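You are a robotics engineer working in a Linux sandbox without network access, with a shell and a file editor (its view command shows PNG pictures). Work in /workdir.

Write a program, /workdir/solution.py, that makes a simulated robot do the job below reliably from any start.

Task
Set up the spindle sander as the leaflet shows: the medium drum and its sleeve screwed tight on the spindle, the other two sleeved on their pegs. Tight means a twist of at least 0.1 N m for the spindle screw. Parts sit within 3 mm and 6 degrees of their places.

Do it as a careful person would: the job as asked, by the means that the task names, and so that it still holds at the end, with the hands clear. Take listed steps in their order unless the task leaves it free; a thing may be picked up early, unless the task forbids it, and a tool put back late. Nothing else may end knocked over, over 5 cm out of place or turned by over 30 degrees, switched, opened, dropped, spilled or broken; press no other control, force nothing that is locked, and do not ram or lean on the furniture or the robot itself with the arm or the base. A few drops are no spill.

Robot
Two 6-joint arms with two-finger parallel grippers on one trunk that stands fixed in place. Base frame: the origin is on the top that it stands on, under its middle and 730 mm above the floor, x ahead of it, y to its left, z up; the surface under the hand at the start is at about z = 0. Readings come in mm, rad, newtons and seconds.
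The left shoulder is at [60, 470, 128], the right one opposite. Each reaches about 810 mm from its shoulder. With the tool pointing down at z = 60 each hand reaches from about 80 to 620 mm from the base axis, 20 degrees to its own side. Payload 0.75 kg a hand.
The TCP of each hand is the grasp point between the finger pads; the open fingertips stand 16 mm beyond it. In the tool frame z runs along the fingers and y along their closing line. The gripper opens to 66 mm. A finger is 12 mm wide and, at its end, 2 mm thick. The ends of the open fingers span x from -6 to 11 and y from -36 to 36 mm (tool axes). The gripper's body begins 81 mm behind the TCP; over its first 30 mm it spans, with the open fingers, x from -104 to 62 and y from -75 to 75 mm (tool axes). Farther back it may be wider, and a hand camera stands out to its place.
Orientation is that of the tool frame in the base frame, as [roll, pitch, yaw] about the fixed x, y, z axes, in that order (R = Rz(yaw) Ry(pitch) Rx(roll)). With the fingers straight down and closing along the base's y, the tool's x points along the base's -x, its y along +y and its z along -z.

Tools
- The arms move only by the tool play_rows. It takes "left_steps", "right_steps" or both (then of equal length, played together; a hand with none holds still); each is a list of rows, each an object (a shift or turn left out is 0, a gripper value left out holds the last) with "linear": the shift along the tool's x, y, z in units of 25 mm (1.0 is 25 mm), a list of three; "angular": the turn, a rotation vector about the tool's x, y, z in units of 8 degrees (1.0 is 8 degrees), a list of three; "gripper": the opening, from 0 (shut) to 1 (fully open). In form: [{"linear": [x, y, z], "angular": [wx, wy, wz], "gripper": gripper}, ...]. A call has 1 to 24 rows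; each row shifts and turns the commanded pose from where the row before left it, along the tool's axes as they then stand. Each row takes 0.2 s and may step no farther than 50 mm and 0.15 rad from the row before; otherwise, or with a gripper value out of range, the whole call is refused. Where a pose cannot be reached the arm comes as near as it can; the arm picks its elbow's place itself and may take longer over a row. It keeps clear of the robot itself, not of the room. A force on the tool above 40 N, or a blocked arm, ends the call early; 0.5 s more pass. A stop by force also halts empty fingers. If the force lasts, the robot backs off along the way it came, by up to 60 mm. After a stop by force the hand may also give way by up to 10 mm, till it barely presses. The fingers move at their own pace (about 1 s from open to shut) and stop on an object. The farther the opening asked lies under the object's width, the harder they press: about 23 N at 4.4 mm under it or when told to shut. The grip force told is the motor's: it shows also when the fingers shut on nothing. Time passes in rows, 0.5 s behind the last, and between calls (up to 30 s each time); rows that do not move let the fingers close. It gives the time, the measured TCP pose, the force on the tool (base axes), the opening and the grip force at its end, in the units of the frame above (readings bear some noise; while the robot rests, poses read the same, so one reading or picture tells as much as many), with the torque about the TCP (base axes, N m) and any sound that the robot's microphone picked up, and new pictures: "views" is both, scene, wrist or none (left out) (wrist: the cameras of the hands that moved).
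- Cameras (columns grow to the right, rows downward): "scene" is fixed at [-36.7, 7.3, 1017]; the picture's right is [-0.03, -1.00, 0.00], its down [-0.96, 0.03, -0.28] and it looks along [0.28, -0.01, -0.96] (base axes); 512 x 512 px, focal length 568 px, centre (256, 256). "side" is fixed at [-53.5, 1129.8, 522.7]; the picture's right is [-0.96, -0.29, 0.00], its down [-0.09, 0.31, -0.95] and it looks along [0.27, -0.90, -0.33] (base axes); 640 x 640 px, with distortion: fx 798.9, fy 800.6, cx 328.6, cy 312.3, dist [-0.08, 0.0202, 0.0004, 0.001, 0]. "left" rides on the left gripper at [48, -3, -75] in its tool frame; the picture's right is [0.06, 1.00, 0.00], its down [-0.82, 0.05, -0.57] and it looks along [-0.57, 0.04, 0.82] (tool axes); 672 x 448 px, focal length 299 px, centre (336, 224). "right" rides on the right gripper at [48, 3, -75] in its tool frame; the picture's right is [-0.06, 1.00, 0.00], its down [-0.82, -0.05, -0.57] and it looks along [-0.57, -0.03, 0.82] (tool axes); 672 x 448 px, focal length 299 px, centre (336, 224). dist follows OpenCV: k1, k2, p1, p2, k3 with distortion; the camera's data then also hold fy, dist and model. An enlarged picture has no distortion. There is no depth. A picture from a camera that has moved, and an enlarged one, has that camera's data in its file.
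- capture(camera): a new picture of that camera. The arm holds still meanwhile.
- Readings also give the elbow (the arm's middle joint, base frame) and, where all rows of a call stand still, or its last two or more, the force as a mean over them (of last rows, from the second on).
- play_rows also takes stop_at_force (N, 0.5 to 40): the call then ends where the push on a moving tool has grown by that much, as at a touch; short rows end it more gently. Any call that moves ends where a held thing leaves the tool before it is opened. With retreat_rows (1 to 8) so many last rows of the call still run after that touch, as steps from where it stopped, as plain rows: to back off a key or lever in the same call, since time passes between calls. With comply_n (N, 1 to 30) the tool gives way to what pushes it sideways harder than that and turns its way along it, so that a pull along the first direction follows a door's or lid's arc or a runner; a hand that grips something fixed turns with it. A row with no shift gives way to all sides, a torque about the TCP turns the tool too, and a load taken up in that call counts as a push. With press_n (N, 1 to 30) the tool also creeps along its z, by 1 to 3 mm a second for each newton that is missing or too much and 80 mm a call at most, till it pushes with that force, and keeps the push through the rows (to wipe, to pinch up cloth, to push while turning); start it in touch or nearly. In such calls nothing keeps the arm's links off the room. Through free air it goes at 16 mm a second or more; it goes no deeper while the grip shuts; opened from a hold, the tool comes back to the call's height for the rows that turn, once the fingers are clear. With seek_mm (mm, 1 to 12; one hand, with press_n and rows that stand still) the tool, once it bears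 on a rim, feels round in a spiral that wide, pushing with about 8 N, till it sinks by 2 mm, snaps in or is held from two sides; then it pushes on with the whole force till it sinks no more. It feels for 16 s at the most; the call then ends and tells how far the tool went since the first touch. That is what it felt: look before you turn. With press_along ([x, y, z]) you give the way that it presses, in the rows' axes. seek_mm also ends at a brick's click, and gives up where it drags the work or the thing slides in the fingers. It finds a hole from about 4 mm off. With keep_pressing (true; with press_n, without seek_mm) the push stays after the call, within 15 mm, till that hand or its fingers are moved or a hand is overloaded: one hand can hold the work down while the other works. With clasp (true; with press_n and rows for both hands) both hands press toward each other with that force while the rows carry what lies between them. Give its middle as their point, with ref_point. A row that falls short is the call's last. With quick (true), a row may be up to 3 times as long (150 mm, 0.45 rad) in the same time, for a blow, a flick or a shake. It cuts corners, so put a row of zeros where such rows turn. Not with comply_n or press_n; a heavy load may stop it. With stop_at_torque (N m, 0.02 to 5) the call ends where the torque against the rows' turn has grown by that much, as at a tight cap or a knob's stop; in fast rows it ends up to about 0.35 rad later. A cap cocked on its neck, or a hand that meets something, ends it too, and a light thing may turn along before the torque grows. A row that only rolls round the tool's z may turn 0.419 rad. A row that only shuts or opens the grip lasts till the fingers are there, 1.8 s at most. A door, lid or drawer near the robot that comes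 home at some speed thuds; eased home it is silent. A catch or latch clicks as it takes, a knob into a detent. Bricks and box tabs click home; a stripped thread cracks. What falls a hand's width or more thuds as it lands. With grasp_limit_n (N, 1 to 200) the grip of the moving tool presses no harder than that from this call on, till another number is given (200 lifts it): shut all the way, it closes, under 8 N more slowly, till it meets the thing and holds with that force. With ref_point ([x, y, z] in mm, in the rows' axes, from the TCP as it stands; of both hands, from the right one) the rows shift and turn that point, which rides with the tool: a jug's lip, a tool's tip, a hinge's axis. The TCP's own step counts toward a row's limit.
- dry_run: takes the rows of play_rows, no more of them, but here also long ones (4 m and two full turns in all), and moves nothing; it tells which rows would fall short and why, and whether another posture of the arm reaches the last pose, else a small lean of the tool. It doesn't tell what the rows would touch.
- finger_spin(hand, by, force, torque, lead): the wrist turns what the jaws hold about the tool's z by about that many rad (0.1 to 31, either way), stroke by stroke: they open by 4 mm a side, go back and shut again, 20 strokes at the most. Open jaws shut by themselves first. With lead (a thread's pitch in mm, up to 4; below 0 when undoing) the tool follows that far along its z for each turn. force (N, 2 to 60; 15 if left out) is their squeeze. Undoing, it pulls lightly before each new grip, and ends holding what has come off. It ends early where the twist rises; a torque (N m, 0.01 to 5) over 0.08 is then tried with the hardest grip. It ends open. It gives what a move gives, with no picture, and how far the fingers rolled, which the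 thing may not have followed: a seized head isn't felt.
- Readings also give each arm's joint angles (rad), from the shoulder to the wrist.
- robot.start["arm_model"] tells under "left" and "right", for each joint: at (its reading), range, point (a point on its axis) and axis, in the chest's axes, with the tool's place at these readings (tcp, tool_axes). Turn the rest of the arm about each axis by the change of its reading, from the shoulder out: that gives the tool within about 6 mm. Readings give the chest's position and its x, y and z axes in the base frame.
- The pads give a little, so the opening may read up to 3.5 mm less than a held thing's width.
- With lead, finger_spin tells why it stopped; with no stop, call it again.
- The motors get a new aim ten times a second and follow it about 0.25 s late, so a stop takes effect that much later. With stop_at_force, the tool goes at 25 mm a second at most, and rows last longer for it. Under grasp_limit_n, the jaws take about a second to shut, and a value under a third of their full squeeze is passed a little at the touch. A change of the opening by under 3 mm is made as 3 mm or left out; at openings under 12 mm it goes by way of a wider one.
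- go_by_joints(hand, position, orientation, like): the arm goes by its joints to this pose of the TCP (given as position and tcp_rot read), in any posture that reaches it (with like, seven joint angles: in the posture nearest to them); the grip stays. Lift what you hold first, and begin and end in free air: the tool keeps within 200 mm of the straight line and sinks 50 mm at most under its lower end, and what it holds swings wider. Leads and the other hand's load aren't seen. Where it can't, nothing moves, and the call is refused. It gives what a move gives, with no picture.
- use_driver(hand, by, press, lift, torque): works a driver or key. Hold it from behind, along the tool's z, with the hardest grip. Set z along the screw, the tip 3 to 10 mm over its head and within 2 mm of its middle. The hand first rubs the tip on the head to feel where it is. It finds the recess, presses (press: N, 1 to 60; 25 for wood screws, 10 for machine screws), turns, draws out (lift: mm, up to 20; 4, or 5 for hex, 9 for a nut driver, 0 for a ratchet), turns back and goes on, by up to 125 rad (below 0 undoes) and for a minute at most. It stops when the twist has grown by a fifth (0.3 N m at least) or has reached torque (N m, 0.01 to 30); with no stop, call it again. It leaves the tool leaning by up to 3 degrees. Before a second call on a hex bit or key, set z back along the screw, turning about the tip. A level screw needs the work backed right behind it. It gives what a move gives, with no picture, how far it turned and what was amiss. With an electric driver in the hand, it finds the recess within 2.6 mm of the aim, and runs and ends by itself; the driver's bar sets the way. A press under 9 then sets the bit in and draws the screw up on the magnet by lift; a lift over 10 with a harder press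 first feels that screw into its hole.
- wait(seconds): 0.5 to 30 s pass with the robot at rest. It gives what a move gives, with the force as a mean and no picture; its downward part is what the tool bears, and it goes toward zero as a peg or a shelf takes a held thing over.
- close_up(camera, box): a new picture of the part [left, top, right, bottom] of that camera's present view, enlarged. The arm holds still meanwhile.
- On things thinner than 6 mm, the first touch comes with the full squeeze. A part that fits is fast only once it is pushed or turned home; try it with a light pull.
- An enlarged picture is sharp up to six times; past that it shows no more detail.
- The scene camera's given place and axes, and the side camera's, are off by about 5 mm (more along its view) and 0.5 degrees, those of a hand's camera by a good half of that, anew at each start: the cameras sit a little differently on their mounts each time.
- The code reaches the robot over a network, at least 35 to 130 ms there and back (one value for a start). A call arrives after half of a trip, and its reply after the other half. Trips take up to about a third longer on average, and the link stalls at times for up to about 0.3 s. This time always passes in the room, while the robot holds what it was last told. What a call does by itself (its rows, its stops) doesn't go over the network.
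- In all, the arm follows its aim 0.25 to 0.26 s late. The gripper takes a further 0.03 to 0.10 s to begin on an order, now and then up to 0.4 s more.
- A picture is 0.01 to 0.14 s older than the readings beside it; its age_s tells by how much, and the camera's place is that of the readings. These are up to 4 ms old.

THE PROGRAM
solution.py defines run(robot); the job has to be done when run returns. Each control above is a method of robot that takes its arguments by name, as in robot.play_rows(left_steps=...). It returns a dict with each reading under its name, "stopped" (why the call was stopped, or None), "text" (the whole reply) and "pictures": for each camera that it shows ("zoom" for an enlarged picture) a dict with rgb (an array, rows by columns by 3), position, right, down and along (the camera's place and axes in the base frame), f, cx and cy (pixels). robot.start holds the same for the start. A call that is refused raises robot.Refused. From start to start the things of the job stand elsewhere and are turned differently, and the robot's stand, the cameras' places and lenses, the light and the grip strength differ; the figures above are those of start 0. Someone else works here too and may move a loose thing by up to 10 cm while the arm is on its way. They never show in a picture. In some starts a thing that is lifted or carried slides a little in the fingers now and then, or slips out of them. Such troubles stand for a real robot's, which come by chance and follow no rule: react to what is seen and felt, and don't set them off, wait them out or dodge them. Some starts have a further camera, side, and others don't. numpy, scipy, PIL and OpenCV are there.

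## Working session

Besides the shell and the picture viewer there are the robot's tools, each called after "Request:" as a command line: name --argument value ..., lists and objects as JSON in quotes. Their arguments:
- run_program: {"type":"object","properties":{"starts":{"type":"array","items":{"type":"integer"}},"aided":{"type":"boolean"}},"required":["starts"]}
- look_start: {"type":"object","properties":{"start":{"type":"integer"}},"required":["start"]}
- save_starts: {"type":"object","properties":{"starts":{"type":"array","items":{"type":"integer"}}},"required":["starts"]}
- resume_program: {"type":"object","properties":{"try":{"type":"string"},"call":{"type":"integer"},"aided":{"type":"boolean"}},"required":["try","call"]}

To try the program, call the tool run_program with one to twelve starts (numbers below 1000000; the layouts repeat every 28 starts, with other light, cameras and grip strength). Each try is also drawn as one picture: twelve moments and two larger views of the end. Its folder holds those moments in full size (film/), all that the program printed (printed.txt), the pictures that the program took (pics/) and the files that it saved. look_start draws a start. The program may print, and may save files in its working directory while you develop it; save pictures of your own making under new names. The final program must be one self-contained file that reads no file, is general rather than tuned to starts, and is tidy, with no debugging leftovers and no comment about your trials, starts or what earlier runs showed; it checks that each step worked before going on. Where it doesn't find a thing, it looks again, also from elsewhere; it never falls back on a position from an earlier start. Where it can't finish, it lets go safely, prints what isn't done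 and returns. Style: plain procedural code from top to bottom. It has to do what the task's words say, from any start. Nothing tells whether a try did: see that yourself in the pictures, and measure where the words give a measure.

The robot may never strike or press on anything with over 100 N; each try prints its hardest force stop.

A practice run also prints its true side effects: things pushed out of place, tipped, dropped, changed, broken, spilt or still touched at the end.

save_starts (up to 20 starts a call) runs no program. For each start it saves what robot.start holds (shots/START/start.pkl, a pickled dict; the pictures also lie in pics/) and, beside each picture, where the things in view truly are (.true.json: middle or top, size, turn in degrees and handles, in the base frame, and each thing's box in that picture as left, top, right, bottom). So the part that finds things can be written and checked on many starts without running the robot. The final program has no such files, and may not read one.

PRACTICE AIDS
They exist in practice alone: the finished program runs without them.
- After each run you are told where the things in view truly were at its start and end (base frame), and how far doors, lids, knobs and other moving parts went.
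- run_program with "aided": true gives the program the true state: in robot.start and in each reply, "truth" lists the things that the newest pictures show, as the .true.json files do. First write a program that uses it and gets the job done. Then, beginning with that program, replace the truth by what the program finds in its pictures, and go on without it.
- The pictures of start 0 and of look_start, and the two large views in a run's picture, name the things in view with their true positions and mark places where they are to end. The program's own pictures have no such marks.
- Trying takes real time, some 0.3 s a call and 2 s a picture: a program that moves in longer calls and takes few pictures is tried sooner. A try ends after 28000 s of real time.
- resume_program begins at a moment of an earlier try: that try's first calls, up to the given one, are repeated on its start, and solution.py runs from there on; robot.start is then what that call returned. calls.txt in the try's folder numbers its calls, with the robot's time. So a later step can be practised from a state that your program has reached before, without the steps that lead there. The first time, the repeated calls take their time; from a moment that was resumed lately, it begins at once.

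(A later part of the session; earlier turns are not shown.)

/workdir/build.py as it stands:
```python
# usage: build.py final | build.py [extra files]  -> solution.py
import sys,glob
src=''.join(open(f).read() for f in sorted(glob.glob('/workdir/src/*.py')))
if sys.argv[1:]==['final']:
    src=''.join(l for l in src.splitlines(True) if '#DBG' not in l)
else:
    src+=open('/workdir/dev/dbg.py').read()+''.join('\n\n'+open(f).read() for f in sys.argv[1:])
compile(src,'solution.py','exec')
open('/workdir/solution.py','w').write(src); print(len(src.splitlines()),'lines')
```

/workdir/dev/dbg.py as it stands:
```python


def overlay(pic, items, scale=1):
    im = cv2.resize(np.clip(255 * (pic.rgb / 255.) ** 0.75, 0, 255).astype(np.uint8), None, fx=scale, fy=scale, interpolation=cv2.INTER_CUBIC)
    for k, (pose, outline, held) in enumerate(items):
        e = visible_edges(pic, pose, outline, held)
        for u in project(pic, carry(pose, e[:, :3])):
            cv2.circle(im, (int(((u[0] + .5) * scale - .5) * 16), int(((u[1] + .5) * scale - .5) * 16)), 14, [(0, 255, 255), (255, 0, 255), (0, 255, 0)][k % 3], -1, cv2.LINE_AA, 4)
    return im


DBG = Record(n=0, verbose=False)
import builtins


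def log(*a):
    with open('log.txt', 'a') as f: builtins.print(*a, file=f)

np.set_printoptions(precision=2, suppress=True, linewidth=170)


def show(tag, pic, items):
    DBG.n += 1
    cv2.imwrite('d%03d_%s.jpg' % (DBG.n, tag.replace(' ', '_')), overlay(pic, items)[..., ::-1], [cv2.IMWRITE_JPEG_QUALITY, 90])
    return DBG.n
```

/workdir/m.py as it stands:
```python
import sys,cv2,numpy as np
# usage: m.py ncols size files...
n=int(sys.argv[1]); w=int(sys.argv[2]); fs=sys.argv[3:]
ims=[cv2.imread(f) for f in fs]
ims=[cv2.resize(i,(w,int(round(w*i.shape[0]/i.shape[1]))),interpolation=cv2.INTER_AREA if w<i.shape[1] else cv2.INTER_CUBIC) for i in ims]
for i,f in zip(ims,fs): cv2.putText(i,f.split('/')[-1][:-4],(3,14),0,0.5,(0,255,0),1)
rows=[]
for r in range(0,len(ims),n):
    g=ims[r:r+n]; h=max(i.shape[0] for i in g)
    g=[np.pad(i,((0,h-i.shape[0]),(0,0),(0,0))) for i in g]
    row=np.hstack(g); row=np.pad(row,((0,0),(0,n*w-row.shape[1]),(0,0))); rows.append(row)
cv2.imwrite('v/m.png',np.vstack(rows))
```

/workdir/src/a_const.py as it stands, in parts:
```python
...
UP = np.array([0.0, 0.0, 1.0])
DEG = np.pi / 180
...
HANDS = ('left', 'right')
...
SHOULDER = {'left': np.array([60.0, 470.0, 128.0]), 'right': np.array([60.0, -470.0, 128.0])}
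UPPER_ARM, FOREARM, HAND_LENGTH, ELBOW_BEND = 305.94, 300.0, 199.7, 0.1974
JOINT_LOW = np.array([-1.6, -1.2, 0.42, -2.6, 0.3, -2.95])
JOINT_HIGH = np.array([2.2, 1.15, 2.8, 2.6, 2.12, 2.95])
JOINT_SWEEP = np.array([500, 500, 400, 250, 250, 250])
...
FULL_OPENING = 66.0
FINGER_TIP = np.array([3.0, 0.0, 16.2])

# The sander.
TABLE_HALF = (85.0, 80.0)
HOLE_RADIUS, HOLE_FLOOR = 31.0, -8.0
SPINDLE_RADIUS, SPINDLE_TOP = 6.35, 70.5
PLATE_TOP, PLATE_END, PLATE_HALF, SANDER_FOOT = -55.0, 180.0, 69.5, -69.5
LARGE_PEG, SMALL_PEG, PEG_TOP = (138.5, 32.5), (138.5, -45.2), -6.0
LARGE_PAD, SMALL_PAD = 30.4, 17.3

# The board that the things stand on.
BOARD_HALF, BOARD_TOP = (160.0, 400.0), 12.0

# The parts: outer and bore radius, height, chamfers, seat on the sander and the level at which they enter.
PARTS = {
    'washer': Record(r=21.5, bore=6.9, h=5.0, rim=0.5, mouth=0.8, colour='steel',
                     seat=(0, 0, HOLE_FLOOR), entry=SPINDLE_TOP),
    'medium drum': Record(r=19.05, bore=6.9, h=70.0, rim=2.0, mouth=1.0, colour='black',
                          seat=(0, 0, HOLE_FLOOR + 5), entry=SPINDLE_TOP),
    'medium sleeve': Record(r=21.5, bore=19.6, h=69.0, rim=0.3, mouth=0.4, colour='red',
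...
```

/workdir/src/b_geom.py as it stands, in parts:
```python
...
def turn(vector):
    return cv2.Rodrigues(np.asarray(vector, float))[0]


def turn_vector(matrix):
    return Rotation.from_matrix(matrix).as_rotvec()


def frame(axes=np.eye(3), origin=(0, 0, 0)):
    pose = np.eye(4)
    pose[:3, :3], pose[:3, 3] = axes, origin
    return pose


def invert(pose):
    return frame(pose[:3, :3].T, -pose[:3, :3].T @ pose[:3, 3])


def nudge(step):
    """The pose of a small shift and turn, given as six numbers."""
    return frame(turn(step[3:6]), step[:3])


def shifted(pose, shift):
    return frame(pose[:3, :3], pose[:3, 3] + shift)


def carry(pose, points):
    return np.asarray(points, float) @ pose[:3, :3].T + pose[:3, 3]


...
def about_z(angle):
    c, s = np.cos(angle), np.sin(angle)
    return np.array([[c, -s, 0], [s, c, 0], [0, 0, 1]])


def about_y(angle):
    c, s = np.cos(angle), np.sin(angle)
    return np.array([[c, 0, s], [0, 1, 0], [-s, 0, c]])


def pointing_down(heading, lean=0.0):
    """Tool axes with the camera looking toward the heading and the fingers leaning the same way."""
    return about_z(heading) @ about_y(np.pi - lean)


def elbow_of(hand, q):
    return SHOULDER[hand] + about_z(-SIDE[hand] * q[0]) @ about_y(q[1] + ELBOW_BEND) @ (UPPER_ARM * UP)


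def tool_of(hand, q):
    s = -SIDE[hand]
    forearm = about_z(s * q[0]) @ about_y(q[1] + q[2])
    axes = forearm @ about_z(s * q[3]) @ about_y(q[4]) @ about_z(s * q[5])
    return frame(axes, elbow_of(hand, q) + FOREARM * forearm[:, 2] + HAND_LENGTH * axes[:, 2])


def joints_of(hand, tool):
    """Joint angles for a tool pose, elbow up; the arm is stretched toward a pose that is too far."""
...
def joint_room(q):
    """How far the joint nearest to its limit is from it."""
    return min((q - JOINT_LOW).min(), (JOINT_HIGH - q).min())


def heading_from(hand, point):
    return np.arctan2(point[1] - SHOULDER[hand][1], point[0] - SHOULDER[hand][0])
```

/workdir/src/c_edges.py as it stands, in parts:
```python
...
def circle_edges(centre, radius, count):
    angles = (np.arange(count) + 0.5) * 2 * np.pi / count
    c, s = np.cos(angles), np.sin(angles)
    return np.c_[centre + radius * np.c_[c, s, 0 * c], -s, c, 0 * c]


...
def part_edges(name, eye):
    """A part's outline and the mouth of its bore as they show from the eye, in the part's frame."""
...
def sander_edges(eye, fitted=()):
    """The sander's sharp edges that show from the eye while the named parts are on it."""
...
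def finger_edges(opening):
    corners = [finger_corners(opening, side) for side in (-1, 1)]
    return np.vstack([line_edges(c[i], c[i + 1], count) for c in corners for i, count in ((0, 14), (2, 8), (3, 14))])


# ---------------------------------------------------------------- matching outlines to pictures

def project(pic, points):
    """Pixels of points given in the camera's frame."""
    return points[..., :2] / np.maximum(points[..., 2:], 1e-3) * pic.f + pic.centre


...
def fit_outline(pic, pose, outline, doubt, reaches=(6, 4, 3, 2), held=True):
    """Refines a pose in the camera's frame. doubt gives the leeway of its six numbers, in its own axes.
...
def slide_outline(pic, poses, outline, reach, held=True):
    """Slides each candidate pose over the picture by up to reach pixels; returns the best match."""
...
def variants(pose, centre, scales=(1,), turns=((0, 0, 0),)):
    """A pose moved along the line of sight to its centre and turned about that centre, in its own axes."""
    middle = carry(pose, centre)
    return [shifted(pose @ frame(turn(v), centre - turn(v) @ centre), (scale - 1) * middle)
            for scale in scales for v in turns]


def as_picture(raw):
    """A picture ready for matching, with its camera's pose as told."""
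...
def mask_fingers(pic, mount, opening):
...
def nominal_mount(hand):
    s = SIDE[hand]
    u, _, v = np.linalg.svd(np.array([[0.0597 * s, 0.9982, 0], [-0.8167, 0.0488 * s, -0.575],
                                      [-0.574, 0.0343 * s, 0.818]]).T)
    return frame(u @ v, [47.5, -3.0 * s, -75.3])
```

```bash
cd /workdir && cat > src/d_arm.py <<'E'


# ---------------------------------------------------------------- moving an arm

def new_arm(robot, hand):
    """An arm's state. q and aim are joint angles as read and as commanded; offsets make q the true ones."""
    arm = Record(robot=robot, hand=hand, offsets=np.zeros(6), mount=nominal_mount(hand), trim=np.zeros(6),
                 held=None, grasp=None)
    take_readings(arm, robot.start)
    arm.aim = arm.q.copy()
    return arm


def take_readings(arm, reply):
    DBG.t, DBG.reply = reply['t'], reply  #DBG
    arm.q = np.delete(reply[arm.hand + '_joint angles'], 2)
    arm.width = reply[arm.hand + '_grip_width']
    arm.force = np.array(reply[arm.hand + '_wrist_force'])
    arm.stopped = reply.get('stopped')


def tool_now(arm):
    return tool_of(arm.hand, arm.q + arm.offsets)


def tool_aimed(arm):
    """Where the tool would be if it had followed its last order."""
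    return tool_of(arm.hand, arm.aim - arm.trim + arm.offsets)


def rows_between(a, b):
    """Rows that take the commanded pose from a to b within the limits of a row."""
    step = invert(a) @ b
    spin = turn_vector(step[:3, :3])
    count = int(max(np.linalg.norm(step[:3, 3]) / 49, np.linalg.norm(spin) / 0.148)) + 1
    return [{'linear': (turn(spin * i / count).T @ step[:3, 3] / count / 25).tolist(),
             'angular': (spin / count / DEG / 8).tolist()} for i in range(count)]


def follow(arm, path, opening=None, **options):
    """Moves through a list of true joint vectors. Returns whether the move ran to its end."""
    rows = []
    for q in path:
        aim = q - arm.offsets + arm.trim
        rows += rows_between(tool_of(arm.hand, arm.aim), tool_of(arm.hand, aim))
        arm.aim = aim
    if opening is not None:
        rows[0]['gripper'] = float(np.clip(opening / FULL_OPENING, 0, 1))
    for first in range(0, len(rows), 24):
        take_readings(arm, arm.robot.play_rows(**{arm.hand + '_steps': rows[first:first + 24]}, **options))
        if arm.stopped:
            log('STOP', DBG.t, arm.hand, arm.stopped)  #DBG
            arm.aim = arm.q.copy()
            return False
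    return True


def eased(length, step):
    """Fractions of a way in steps of at most the given size, slower at both ends."""
    ramp = np.linspace(0, 1, int(1.35 * length / step) + 2)[1:]
    return ramp - 0.35 * np.sin(2 * np.pi * ramp) / (2 * np.pi)


def straight_path(hand, start, goal, step):
    spin, shift = turn_vector(start[:3, :3].T @ goal[:3, :3]), goal[:3, 3] - start[:3, 3]
    return [joints_of(hand, frame(start[:3, :3] @ turn(f * spin), start[:3, 3] + f * shift))
            for f in eased(max(np.linalg.norm(shift), 200 * np.linalg.norm(spin)), step)]


def joint_path(corners, step):
    """Eased steps through the corners of a way in joint space."""
    corners = np.array(corners)
    marks = np.r_[0, np.cumsum(np.linalg.norm(np.diff(corners, axis=0) * JOINT_SWEEP, axis=1) + 1e-6)]
    return np.transpose([np.interp(eased(marks[-1], step) * marks[-1], marks, joint) for joint in corners.T])


def go_straight(arm, goal, step=20, **options):
    return follow(arm, straight_path(arm.hand, tool_aimed(arm), goal, step), **options)


def come_down(arm, goal, gain=0.7, **options):
    """Reaches a pose in free air from above, where friction is repeatable, and learns how far the joints lag."""
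    start, path = tool_aimed(arm), []
    if start[2, 3] < goal[2, 3] + 8:
        path = straight_path(arm.hand, start, shifted(goal, 10 * UP), 8)
        start = shifted(goal, 10 * UP)
    step = np.clip((start[2, 3] - goal[2, 3]) / 3.5, 4, 16)
    if not follow(arm, path + straight_path(arm.hand, start, goal, step), **options):
        return False
    arm.trim = np.clip(arm.trim + gain * (arm.aim - arm.trim - arm.q), -0.05, 0.05)
    arm.lag = arm.aim - arm.q
    return True


def set_opening(arm, opening, **options):
    rows = [{'gripper': float(np.clip(opening / FULL_OPENING, 0, 1))}, {}]
    take_readings(arm, arm.robot.play_rows(**{arm.hand + '_steps': rows}, **options))
E
sed -i '/arm.lag = /d' src/d_arm.py
sed -i '/^FRICTION_LEAD/d' src/a_const.py
cat > src/e_room.py <<'E'


# ---------------------------------------------------------------- keeping clear

def box(pose, low, high):
    low, high = np.array(low, float), np.array(high, float)
    return pose @ frame(origin=(low + high) / 2), (high - low) / 2, False


def cylinder(pose, radius, low, high):
    return pose @ frame(origin=(0, 0, (low + high) / 2)), np.array([radius, radius, (high - low) / 2]), True


def seat_pose(sander, name, level=None):
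    x, y, z = PARTS[name].seat
    return sander @ frame(origin=(x, y, z if level is None else level))


def solids_of(cell, arm=None, but=None):
    """Everything that stands on the bench, as boxes and cylinders, apart from the named part."""
    sander, board = cell.sander, cell.board
    found = [box(np.eye(4), (-500, -900, -50), (1200, 900, 0)),
             box(board, (*np.negative(BOARD_HALF), -BOARD_TOP), (*BOARD_HALF, 0)),
             box(sander, (*np.negative(TABLE_HALF), SANDER_FOOT), (*TABLE_HALF, 0)),
             box(sander, (0, -PLATE_HALF, SANDER_FOOT), (PLATE_END, PLATE_HALF, PLATE_TOP)),
             cylinder(sander, SPINDLE_RADIUS, 0, SPINDLE_TOP),
             cylinder(np.eye(4), POLE_RADIUS, 0, 900)]
    found += [cylinder(sander @ frame(origin=(*peg, 0)), SPINDLE_RADIUS, PLATE_TOP, PEG_TOP)
              for peg in (LARGE_PEG, SMALL_PEG)]
    found += [box(board, low, high) for low, high in FIXTURES]
    found.append(box(board @ frame(about_y(LEAFLET_LEAN), LEAFLET_FOOT), *LEAFLET))
    for name, part in PARTS.items():
        if name in cell.fitted:
            found.append(cylinder(seat_pose(sander, name), part.r, 0, part.h))
        elif name != but and cell.parts.get(name) is not None:
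            found.append(cylinder(cell.parts[name], part.r + 3, 0, part.h))
    found += [cylinder(tool_now(other), 120, -350, 20) for other in cell.arms if arm and other is not arm]
    return Record(back=np.array([invert(pose) for pose, _, _ in found]), half=np.array([s[1] for s in found]),
                  round=np.array([s[2] for s in found]))


def distances(solids, points):
    """The distance of each point from each solid, below zero inside it."""
    local = np.abs(np.asarray(points) @ solids.back[:, :3, :3].transpose(0, 2, 1) + solids.back[:, None, :3, 3])
    local[solids.round, :, 0] = np.linalg.norm(local[solids.round, :, :2], axis=2)
    local[solids.round, :, 1] = 0
    beyond = local - solids.half[:, None]
    return np.linalg.norm(np.maximum(beyond, 0), axis=2) + np.minimum(beyond.max(2), 0)


def hand_shape(opening, held=None, grasp=None):
    """Points of the hand and of what it holds, in tool axes, each with the room that it needs."""
    points = [(x, side * (opening / 2 + y), FINGER_TIP[2] - back, min(back / 6, 6))
              for back, low, high, inner, outer in FINGER_SECTIONS
              for side in (-1, 1) for x in (low, high) for y in (inner, outer)]
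    for low, high, counts in HAND_BLOCKS:
        grid = np.meshgrid(*[np.linspace(*span) for span in zip(low, high, counts)], [8])
        points += list(np.stack(grid, -1).reshape(-1, 4))
    if held:
        part = PARTS[held]
        rims = np.vstack([circle_edges([0, 0, z], part.r, 10)[:, :3] for z in (0, part.h / 2, part.h)])
        points += list(np.c_[carry(grasp, rims), np.zeros(len(rims))])
    return np.array(points)


def clearance(solids, hand, q, shape, near=0):
    """The room left around the arm at true joint angles. The fingers' ends may touch the first near solids."""
    tool = tool_of(hand, q)
    links = np.linspace(carry(tool, [0, 0, -HAND_LENGTH]), elbow_of(hand, q), 6)
    room = distances(solids, np.vstack([carry(tool, shape[:, :3]), links])) - np.r_[shape[:, 3], [LINK_RADIUS] * 6]
    room[:near, :16] = np.inf
    return room.min()


def raised(q, angle):
    """Joint angles with the arm swung up about its shoulder and the hand's slant kept as far as it can be."""
    return np.clip(q + [0, -angle, 0, 0, angle * np.cos(q[3]), 0], np.minimum(q, JOINT_LOW), np.maximum(q, JOINT_HIGH))


def travel(cell, arm, goal, opening=None):
    """Takes the tool through free air to a pose, by the lowest way that keeps well clear."""
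    solids = solids_of(cell, arm, arm.held)
    shape = hand_shape(max(arm.width, opening or 0), arm.held, arm.grasp)
    first, last = arm.aim - arm.trim + arm.offsets, joints_of(arm.hand, goal)
    ends = [clearance(solids, arm.hand, q, shape) for q in (first, last)]
    best, way = -np.inf, None
    for a, b in sorted(np.ndindex(5, 5), key=sum):
        path = joint_path([first, raised(first, 0.11 * a), raised(last, 0.11 * b), last], 25 if arm.held else 38)
        spare = min(clearance(solids, arm.hand, q, shape) - min(
            25, *(end - 2 + 0.1 * np.linalg.norm((q - at) * JOINT_SWEEP) for end, at in zip(ends, (first, last))))
            for q in path)
        if spare > best:
            best, way = spare, path
        if spare >= 0:
            break
    log('travel', arm.hand, a, b, round(best, 1), np.round(ends))  #DBG
    return follow(arm, way, opening)


def park(cell, arm):
    goal = frame(pointing_down(0), SHOULDER[arm.hand] + PARKED)
    if np.linalg.norm(tool_now(arm)[:3, 3] - goal[:3, 3]) > 30:
        travel(cell, arm, goal, FULL_OPENING)
E
cat > src/f_look.py <<'E'


# ---------------------------------------------------------------- looking through a hand's camera

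def snap(arm, around=None, radius=0):
    """A picture from the hand's camera, enlarged to a ball given in the camera's frame if there is one."""
    told = arm.robot.start['pictures'][arm.hand]
    size = np.array(told['rgb'].shape[1::-1])
    half, middle = size / 2, size / 2
    if around is not None:
        half = half * np.clip(radius * told['f'] / around[2] / half[1], 1 / 5.5, 1)
        middle = np.clip(around[:2] / around[2] * told['f'] + [told['cx'], told['cy']], half, size - half)
    corners = np.r_[middle - half, middle + half].round().astype(int).tolist()
    pic = as_picture(arm.robot.close_up(camera=arm.hand, box=corners)['pictures']['zoom'])
    pic.view = tool_now(arm) @ arm.mount
    pic.bare = pic.free.copy()
    mask_fingers(pic, arm.mount, arm.width)
    return pic


def find_sander(cell, pic, expected, reach):
    """The sander's pose as a picture shows it, searched within reach pixels of the expected one, or None."""
    def outline(eye):
        return sander_edges(eye, cell.fitted)

    guess = invert(pic.view) @ expected
    if reach > 40:
        turns = [(0, 0, a * DEG) for a in (-7, -3.5, 0, 3.5, 7)]
        guess = slide_outline(pic, variants(guess, np.zeros(3), (0.93, 1, 1.07), turns), outline, reach)
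        guess = fit_outline(pic, guess, outline, [20, 20, 20, 0.08, 0.08, 0.08], (12, 10, 8, 6))[0]
    elif reach:
        guess = slide_outline(pic, [guess], outline, reach)
    pose, share, count = fit_outline(pic, guess, outline, [5, 5, 5, 0.02, 0.02, 0.02])
    log('  sander', show('sander', pic, [(pose, outline, True)] + ([(pic.held[1], lambda e: part_edges(pic.held[0], e), False)] if pic.held else [])), round(share, 2), count, (pic.view @ pose)[:3, 3] - expected[:3, 3], turn_vector((pic.view @ pose)[:3, :3] @ expected[:3, :3].T) / DEG)  #DBG
    return pic.view @ pose if share > 0.55 and count > 30 else None


def fit_mount(arm, pic):
    """Where the camera sits on the hand, from the outline of its fingers, or None."""
    bare = Record(**{**vars(pic), 'free': pic.bare, 'maps': None})
    edges, tip = finger_edges(arm.width), frame(origin=FINGER_TIP)
    edges[:, :3] -= FINGER_TIP
    guess = slide_outline(bare, [invert(nominal_mount(arm.hand)) @ tip], lambda eye: edges, 20)
    pose, share, _ = fit_outline(bare, guess, lambda eye: edges, [4, 4, 4, 0.008, 0.008, 0.008], (8, 6, 4, 3, 2))
    log('  mount', show('mount', bare, [(pose, lambda eye: edges, True)]), round(share, 2), (tip @ invert(pose))[:3, 3])  #DBG
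    return tip @ invert(pose) if share > 0.6 else None


def calibration_poses(cell, arm, count):
    """Tool poses that show the sander from well apart."""
    solids, shape, choices = solids_of(cell, arm), hand_shape(FULL_OPENING), []
    middle = carry(cell.sander, [30, 0, 0])
    for heading in heading_from(arm.hand, middle) + np.arange(-120, 121, 20) * DEG:
        for slant in np.array([12, 25, 38, 50, 58]) * DEG:
            axes = pointing_down(heading, slant - 35 * DEG)
            eye = middle + 235 * np.array([-np.cos(heading) * np.tan(slant), -np.sin(heading) * np.tan(slant), 1])
            q = joints_of(arm.hand, frame(axes, eye - axes @ arm.mount[:3, 3]))
            if joint_room(q) > 0.05 and clearance(solids, arm.hand, q, shape) > 40:
                choices.append((slant, q))
    steep = max(40 * DEG, min(slant for slant, _ in choices) + 10 * DEG)
    choices = [q for slant, q in choices if slant < steep]
    chosen = [min(choices, key=lambda q: abs(q[5]) + abs(q[3]))]
    while len(chosen) < count:
        chosen.append(max(choices, key=lambda q: min(np.linalg.norm((q - c) * [2, 2, 2, 2, 2, 1]) for c in chosen)))
    return [tool_of(arm.hand, q) for q in chosen[:1] + sorted(chosen[1:], key=lambda q: q[5])]


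def solve_calibration(cell, views, start):
    """Joint offsets of both arms and the sander's pose that best explain the views taken so far."""
    def residuals(x):
        sander, out = start @ nudge(x[12:]), [x[:12] / np.tile(OFFSET_DOUBT, 2), x[12:] / SANDER_DOUBT]
        for arm, q, seen in views:
            offsets = x[:12].reshape(2, 6)[HANDS.index(arm.hand)]
            error = invert(sander) @ tool_of(arm.hand, q + offsets) @ arm.mount @ seen
            out += [error[:3, 3] / 0.8, turn_vector(error[:3, :3]) / 0.005]
        return np.concatenate(out)

    found = least_squares(residuals, np.zeros(18), x_scale=np.r_[OFFSET_DOUBT, OFFSET_DOUBT, SANDER_DOUBT],
                          loss='soft_l1', f_scale=2)
    log('  calib', found.x[:12] / DEG, found.x[12:15], found.x[15:] / DEG, 'worst', np.abs(found.fun[18:]).reshape(-1, 6).max(1))  #DBG
    for arm, offsets in zip(cell.arms, found.x[:12].reshape(2, 6)):
        arm.offsets = offsets
    cell.sander = start @ nudge(found.x[12:])


def calibrate(cell):
    """Looks at the sander with each hand. Returns whether both saw it often enough."""
    views, start = [], cell.sander
    for arm in cell.arms[::-1]:
        mounts, seen = [], 0
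        for goal in calibration_poses(cell, arm, 5):
            travel(cell, arm, goal, FULL_OPENING)
            pic = snap(arm)
            mounts += [mount for mount in [fit_mount(arm, pic)] if mount is not None]
            sander = find_sander(cell, pic, cell.sander, 90 if seen < 2 else 44)
            if mounts:
                steps = [invert(mounts[0]) @ mount for mount in mounts]
                arm.mount = mounts[0] @ nudge(np.median([np.r_[s[:3, 3], turn_vector(s[:3, :3])] for s in steps], 0))
            if sander is not None:
                seen += 1
                views.append((arm, arm.q, invert(pic.view) @ sander))
                solve_calibration(cell, views, start)
        park(cell, arm)
        if seen < 2:
            return False
    return True
E
python3 - <<'E'
p='/workdir/src/a_const.py'; s=open(p).read()
s=s.replace("FINGER_TIP = np.array([3.0, 0.0, 16.2])\n","""FINGER_TIP = np.array([3.0, 0.0, 16.2])
PARKED = np.array([170.0, 0.0, 200.0])
OFFSET_DOUBT = np.array([0.015, 0.02, 0.03, 0.04, 0.04, 0.04])
SANDER_DOUBT = np.array([10, 10, 6, 0.03, 0.03, 0.03])

# The hand's shape. A finger's sections: way back from its end, its span in x and its faces beyond the opening.
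FINGER_SECTIONS = ((0, -2, 8, 0, 2), (12, -6, 10, 1, 8), (25, -11, 13, 2, 14), (40, -16, 16, 4, 21),
                   (58, -20, 20, 4, 29), (78, -24, 24, 4, 36))
HAND_BLOCKS = (((-24, -75, -111), (24, 75, -81), (3, 7, 2)), ((32, -20, -100), (66, 20, -66), (3, 3, 2)),
               ((-110, -25, -135), (-45, 25, -96), (4, 3, 2)), ((-40, -40, -175), (40, 40, -125), (3, 3, 2)))
LINK_RADIUS, POLE_RADIUS = 50.0, 45.0
""")
s=s.replace("BOARD_HALF, BOARD_TOP = (160.0, 400.0), 12.0\n","""BOARD_HALF, BOARD_TOP = (160.0, 400.0), 12.0
FIXTURES = (((60, -398, 0), (140, -282, 72)), ((70, -370, 0), (130, -310, 232)))
LEAFLET_FOOT, LEAFLET_LEAN, LEAFLET = (190, -45, -12), 25 * DEG, ((0, -330, 0), (150, 330, 310))
""")
open(p,'w').write(s)
E
cat > dev/tr.py <<'E'
TN={'washer':'bottom washer','medium drum':'medium rubber drum','medium sleeve':'medium sanding sleeve','throat ring':'throat ring','clamp disc':'clamp disc','screw':'spindle screw','large drum':'large rubber drum','small drum':'small rubber drum','large sleeve':'large sanding sleeve','small sleeve':'small sanding sleeve'}
def new_cell(robot):
    return Record(robot=robot, arms=[new_arm(robot, h) for h in HANDS], fitted=[], parts={})
def truth_survey(cell, truth):
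    T = {t['name']: t for t in truth}; s = T['spindle sander']
    R = about_z(s['yaw'] * DEG); cell.sander = frame(R, np.array(s['centre']) - R @ [47.5, 0, 0])
    b = T['spindle sander board']; cell.board = frame(about_z((b['yaw'] + 90) * DEG), b['centre'])
    for n, p in PARTS.items():
        if TN[n] in T:
            t = T[TN[n]]; R = about_z(t['yaw'] * DEG) @ about_y(t['tilt'] * DEG)
            cell.parts[n] = frame(R, np.array(t['centre']) - R @ [0, 0, p.h / 2])
def save_scene(cell):
    import pickle
    told = cell.robot.start['pictures']['scene']; out = []
    full = as_picture(told)
    c = project(full, carry(invert(full.view) @ cell.board, [(x, y, z) for x in (-260, 260) for y in (-470, 470) for z in (0, 80)]))
    lo, hi = np.clip(c.min(0), 0, 512), np.clip(c.max(0), 0, 512)
    out.append(cell.robot.close_up(camera='scene', box=[0, 0, 512, 512])['pictures']['zoom'])
    pickle.dump((cell.robot.start.get('truth'), out), open('scene.pkl', 'wb'))
E
cat > dev/x3.py <<'E'
def run(robot):
    cell = new_cell(robot); truth_survey(cell, robot.start['truth'])
    for arm in cell.arms: park(cell, arm)
    S = cell.sander.copy()
    cell.sander = cell.sander @ nudge(np.array([6, -7, 3, 0, 0, .01]))
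    log(calibrate(cell), DBG.t, S[:3, 3], cell.sander[:3, 3], cell.sander[:3, 2] / DEG)
E
python3 build.py dev/tr.py dev/x3.py
```

```text
801 lines
```

Request:
run_program --starts '[0]' --aided true

```text
start 0: the program ran to its end; ended at 83 s after 30 calls; force stops 0; side effects: none; picture: runs/010_start0/film.png
truly, at the start (base frame, mm): spindle sander middle [281.0, -39.0, 82.0], turned -89.0 degrees; bottom washer middle [354.0, 155.0, 23.0], turned -89.0 degrees; medium rubber drum middle [425.0, -25.0, 47.0], turned 12.0 degrees; medium sanding sleeve middle [309.0, 324.0, 47.0], turned -42.0 degrees; small rubber drum middle [164.0, -151.0, 47.0], turned 176.0 degrees; small sanding sleeve middle [293.0, -229.0, 47.0], turned 69.0 degrees; large rubber drum middle [180.0, -250.0, 47.0], turned 97.0 degrees; large sanding sleeve middle [416.0, -250.0, 47.0], turned -121.0 degrees; throat ring middle [347.0, 240.0, 26.0], turned -89.0 degrees; clamp disc middle [267.0, -320.0, 17.0], turned 31.0 degrees; spindle screw middle [266.0, 268.0, 16.0], turned 11.0 degrees; spindle sander board middle [321.0, -36.0, 12.0], turned -89.0 degrees; electric cross screwdriver middle [424.0, -374.0, 171.0], turned -89.0 degrees; way bar (green end pushed in: it drives in; red: o middle [420.0, -374.0, 120.0], slid to 5.0 (shut -5.0, open 5.0); electric cross screwdriver shaft middle [425.0, -374.0, 67.0], turned to -0.0 degrees (shut 0.0, open 360.0); tool block middle [425.0, -374.0, 47.0], turned -89.0 degrees
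truly, at the end (base frame, mm): spindle sander middle [281.0, -39.0, 82.0], turned -89.0 degrees; bottom washer middle [354.0, 155.0, 23.0], turned -89.0 degrees; medium rubber drum middle [425.0, -25.0, 47.0], turned 12.0 degrees; medium sanding sleeve middle [309.0, 324.0, 47.0], turned -42.0 degrees; small rubber drum middle [164.0, -151.0, 47.0], turned 176.0 degrees; small sanding sleeve middle [293.0, -229.0, 47.0], turned 69.0 degrees; large rubber drum middle [180.0, -250.0, 47.0], turned 97.0 degrees; large sanding sleeve middle [416.0, -250.0, 47.0], turned -121.0 degrees; throat ring middle [347.0, 240.0, 26.0], turned -89.0 degrees; clamp disc middle [267.0, -320.0, 17.0], turned 31.0 degrees; spindle screw middle [266.0, 268.0, 16.0], turned 11.0 degrees; electric cross screwdriver middle [424.0, -374.0, 171.0], turned -89.0 degrees; way bar (green end pushed in: it drives in; red: o middle [420.0, -374.0, 120.0], slid to 5.0 (shut -5.0, open 5.0); electric cross screwdriver shaft middle [425.0, -374.0, 67.0], turned to -0.0 degrees (shut 0.0, open 360.0); tool block middle [425.0, -374.0, 47.0], turned -89.0 degrees
truly, parts that move: way bar (green end pushed in: it drives in; red: o slides from -5 (shut) to 5 (open) mm: 5 at the start, 5 to 5 on the way, 5 at the end; electric cross screwdriver shaft turns from 0 (shut) to 360 (open) degrees: -0 at the start, -0 to -0 on the way, -0 at the end
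```

```bash
cd /workdir && d=$(ls -d runs/* | tail -1); sed 's/  */ /g' $d/log.txt; python3 m.py 4 420 $(ls $d/d0*sander.jpg | head -10) $(ls $d/d0*mount.jpg | head -2)
```

```text
travel left 0 0 51.9 [ 66. 255.]
travel right 0 0 44.4 [130. 179.]
travel right 0 0 56.2 [179. 118.]
 mount 1 1.0 [ 46.97 2.01 -73.31]
 sander 2 0.91 186 [ 3.58 18.88 -3.26] [ 0.68 -1.42 1.02]
 calib [ 0. 0. 0. 0. 0. 0. -0.24 -0.65 -0.03 0.34 1.88 0.48] [-7.95 0.94 -2.02] [ 0.55 -0.38 0.3 ] worst [0.06]
travel right 0 0 68.2 [134. 96.]
 mount 3 0.99 [ 46.94 2.13 -73.19]
 sander 4 0.99 163 [-0.06 -5.7 0.8 ] [ 0.19 0.41 -0.02]
 calib [ 0. 0. 0. 0. 0. 0. 0.08 -1.34 1.81 0.02 -0.23 1.53] [-9.6 4. -4.55] [ 1.2 0.4 -0.39] worst [1.17 1.07]
travel right 0 0 46.7 [96. 72.]
 mount 5 0.99 [ 47.02 2.21 -73.21]
 sander 6 0.94 160 [-1.99 -1.88 1.29] [0.23 0.43 0.46]
 calib [ 0. 0. 0. 0. 0. 0. -0.07 -0.92 0.91 0.44 1.13 1.34] [-5.71 0.11 -3.59] [ 0.24 -0.08 -0.34] worst [2.83 0.66 1.1 ]
travel right 0 0 49.9 [ 72. 149.]
 mount 7 0.93 [ 47.05 2.06 -73.28]
 sander 8 0.86 167 [-2.07 1.78 -0.73] [ 0.19 0.24 -0.02]
 calib [ 0. 0. 0. 0. 0. 0. -0.04 -0.81 0.61 0.42 0.76 1.53] [-9.59 1.59 -2.75] [ 0.47 0.44 -0.46] worst [2.1 1.56 1.58 1.3 ]
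travel right 0 0 53.4 [150. 79.]
 mount 9 0.99 [ 47.03 2.03 -73.35]
 sander 10 0.99 190 [ 1.72 -0.78 0.07] [-0.34 0.01 -0.05]
 calib [ 0. 0. 0. 0. 0. 0. 0. -0.84 0.74 0.37 0.39 1.59] [-10.8 2.71 -2.97] [ 0.63 0.57 -0.47] worst [2.42 1.17 1.75 1.41 1.28]
travel right 0 0 53.9 [ 79. 179.]
travel left 0 0 56.9 [255. 82.]
 mount 11 0.97 [ 48.31 -3.23 -76.68]
 sander 12 0.98 167 [ 5.13 -6.59 -1.69] [-0.63 0.5 -3.17]
 calib [ 0.28 -0.13 0.18 -0.01 0.27 2.76 -0.63 -0.82 0.74 0.38 0.4 1.61] [-8.23 7.99 -3.09] [ 0.61 0.56 -1.13] worst [2.38 1.14 1.77 1.45 1.22 0.16]
travel left 0 0 29.4 [85. 69.]
 mount 13 1.0 [ 48.29 -3.14 -76.65]
 sander 14 0.94 164 [-1.7 -0.08 1.59] [0.08 0.58 0.27]
 calib [ 0.21 -0.23 0.66 -0.08 -0.36 2.52 -0.77 -0.77 0.76 0.4 0.45 1.62] [-7.34 8.73 -3.73] [ 0.52 0.46 -1.26] worst [2.36 1.09 1.69 1.55 1.31 1.05 1.07]
travel left 0 0 44.2 [ 69. 126.]
 mount 15 1.0 [ 48.23 -3.16 -76.61]
 sander 16 0.97 158 [-2.78 -0.3 -4.42] [0.12 0.31 0.1 ]
 calib [-0.03 0.13 0.05 0.58 -0.41 2.44 -0.92 -0.7 0.82 0.52 0.94 1.53] [-4.09 7.5 -4.88] [ 0.06 -0.01 -1.29] worst [2.47 0.87 1.24 2.19 2.14 1.35 1.58 2.33]
travel left 0 0 87.8 [128. 121.]
 mount 17 0.99 [ 48.31 -3.26 -76.72]
 sander 18 0.94 153 [ 1.57 -1.97 -0.36] [-0.19 -0.2 0.17]
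 calib [-0.04 -0.19 0.77 0.68 -0.88 2.49 -0.89 -0.58 0.84 0.46 0.93 1.5 ] [-3.87 7.5 -6.08] [ 0.06 -0.15 -1.24] worst [2.51 0.87 1.23 2.1 2.22 0.77 2.04 2.25 1.15]
travel left 0 0 53.5 [121. 88.]
 mount 19 0.97 [ 48.31 -3.27 -76.72]
 sander 20 0.98 183 [0.21 2. 0.4 ] [ 0.38 -0.02 0.19]
 calib [-0.04 -0.19 0.75 0.64 -0.88 2.41 -0.89 -0.6 0.82 0.46 0.87 1.53] [-4.28 7.75 -5.83] [ 0.11 -0.08 -1.27] worst [2.47 0.89 1.23 2.05 2.09 0.75 1.94 2.48 1.78 1.88]
travel left 0 0 55.0 [ 88. 255.]
True 82.9 [280.17 8.49 82. ] [280.91 6.87 79.17] [-0.11 0.08 57.3 ]
```

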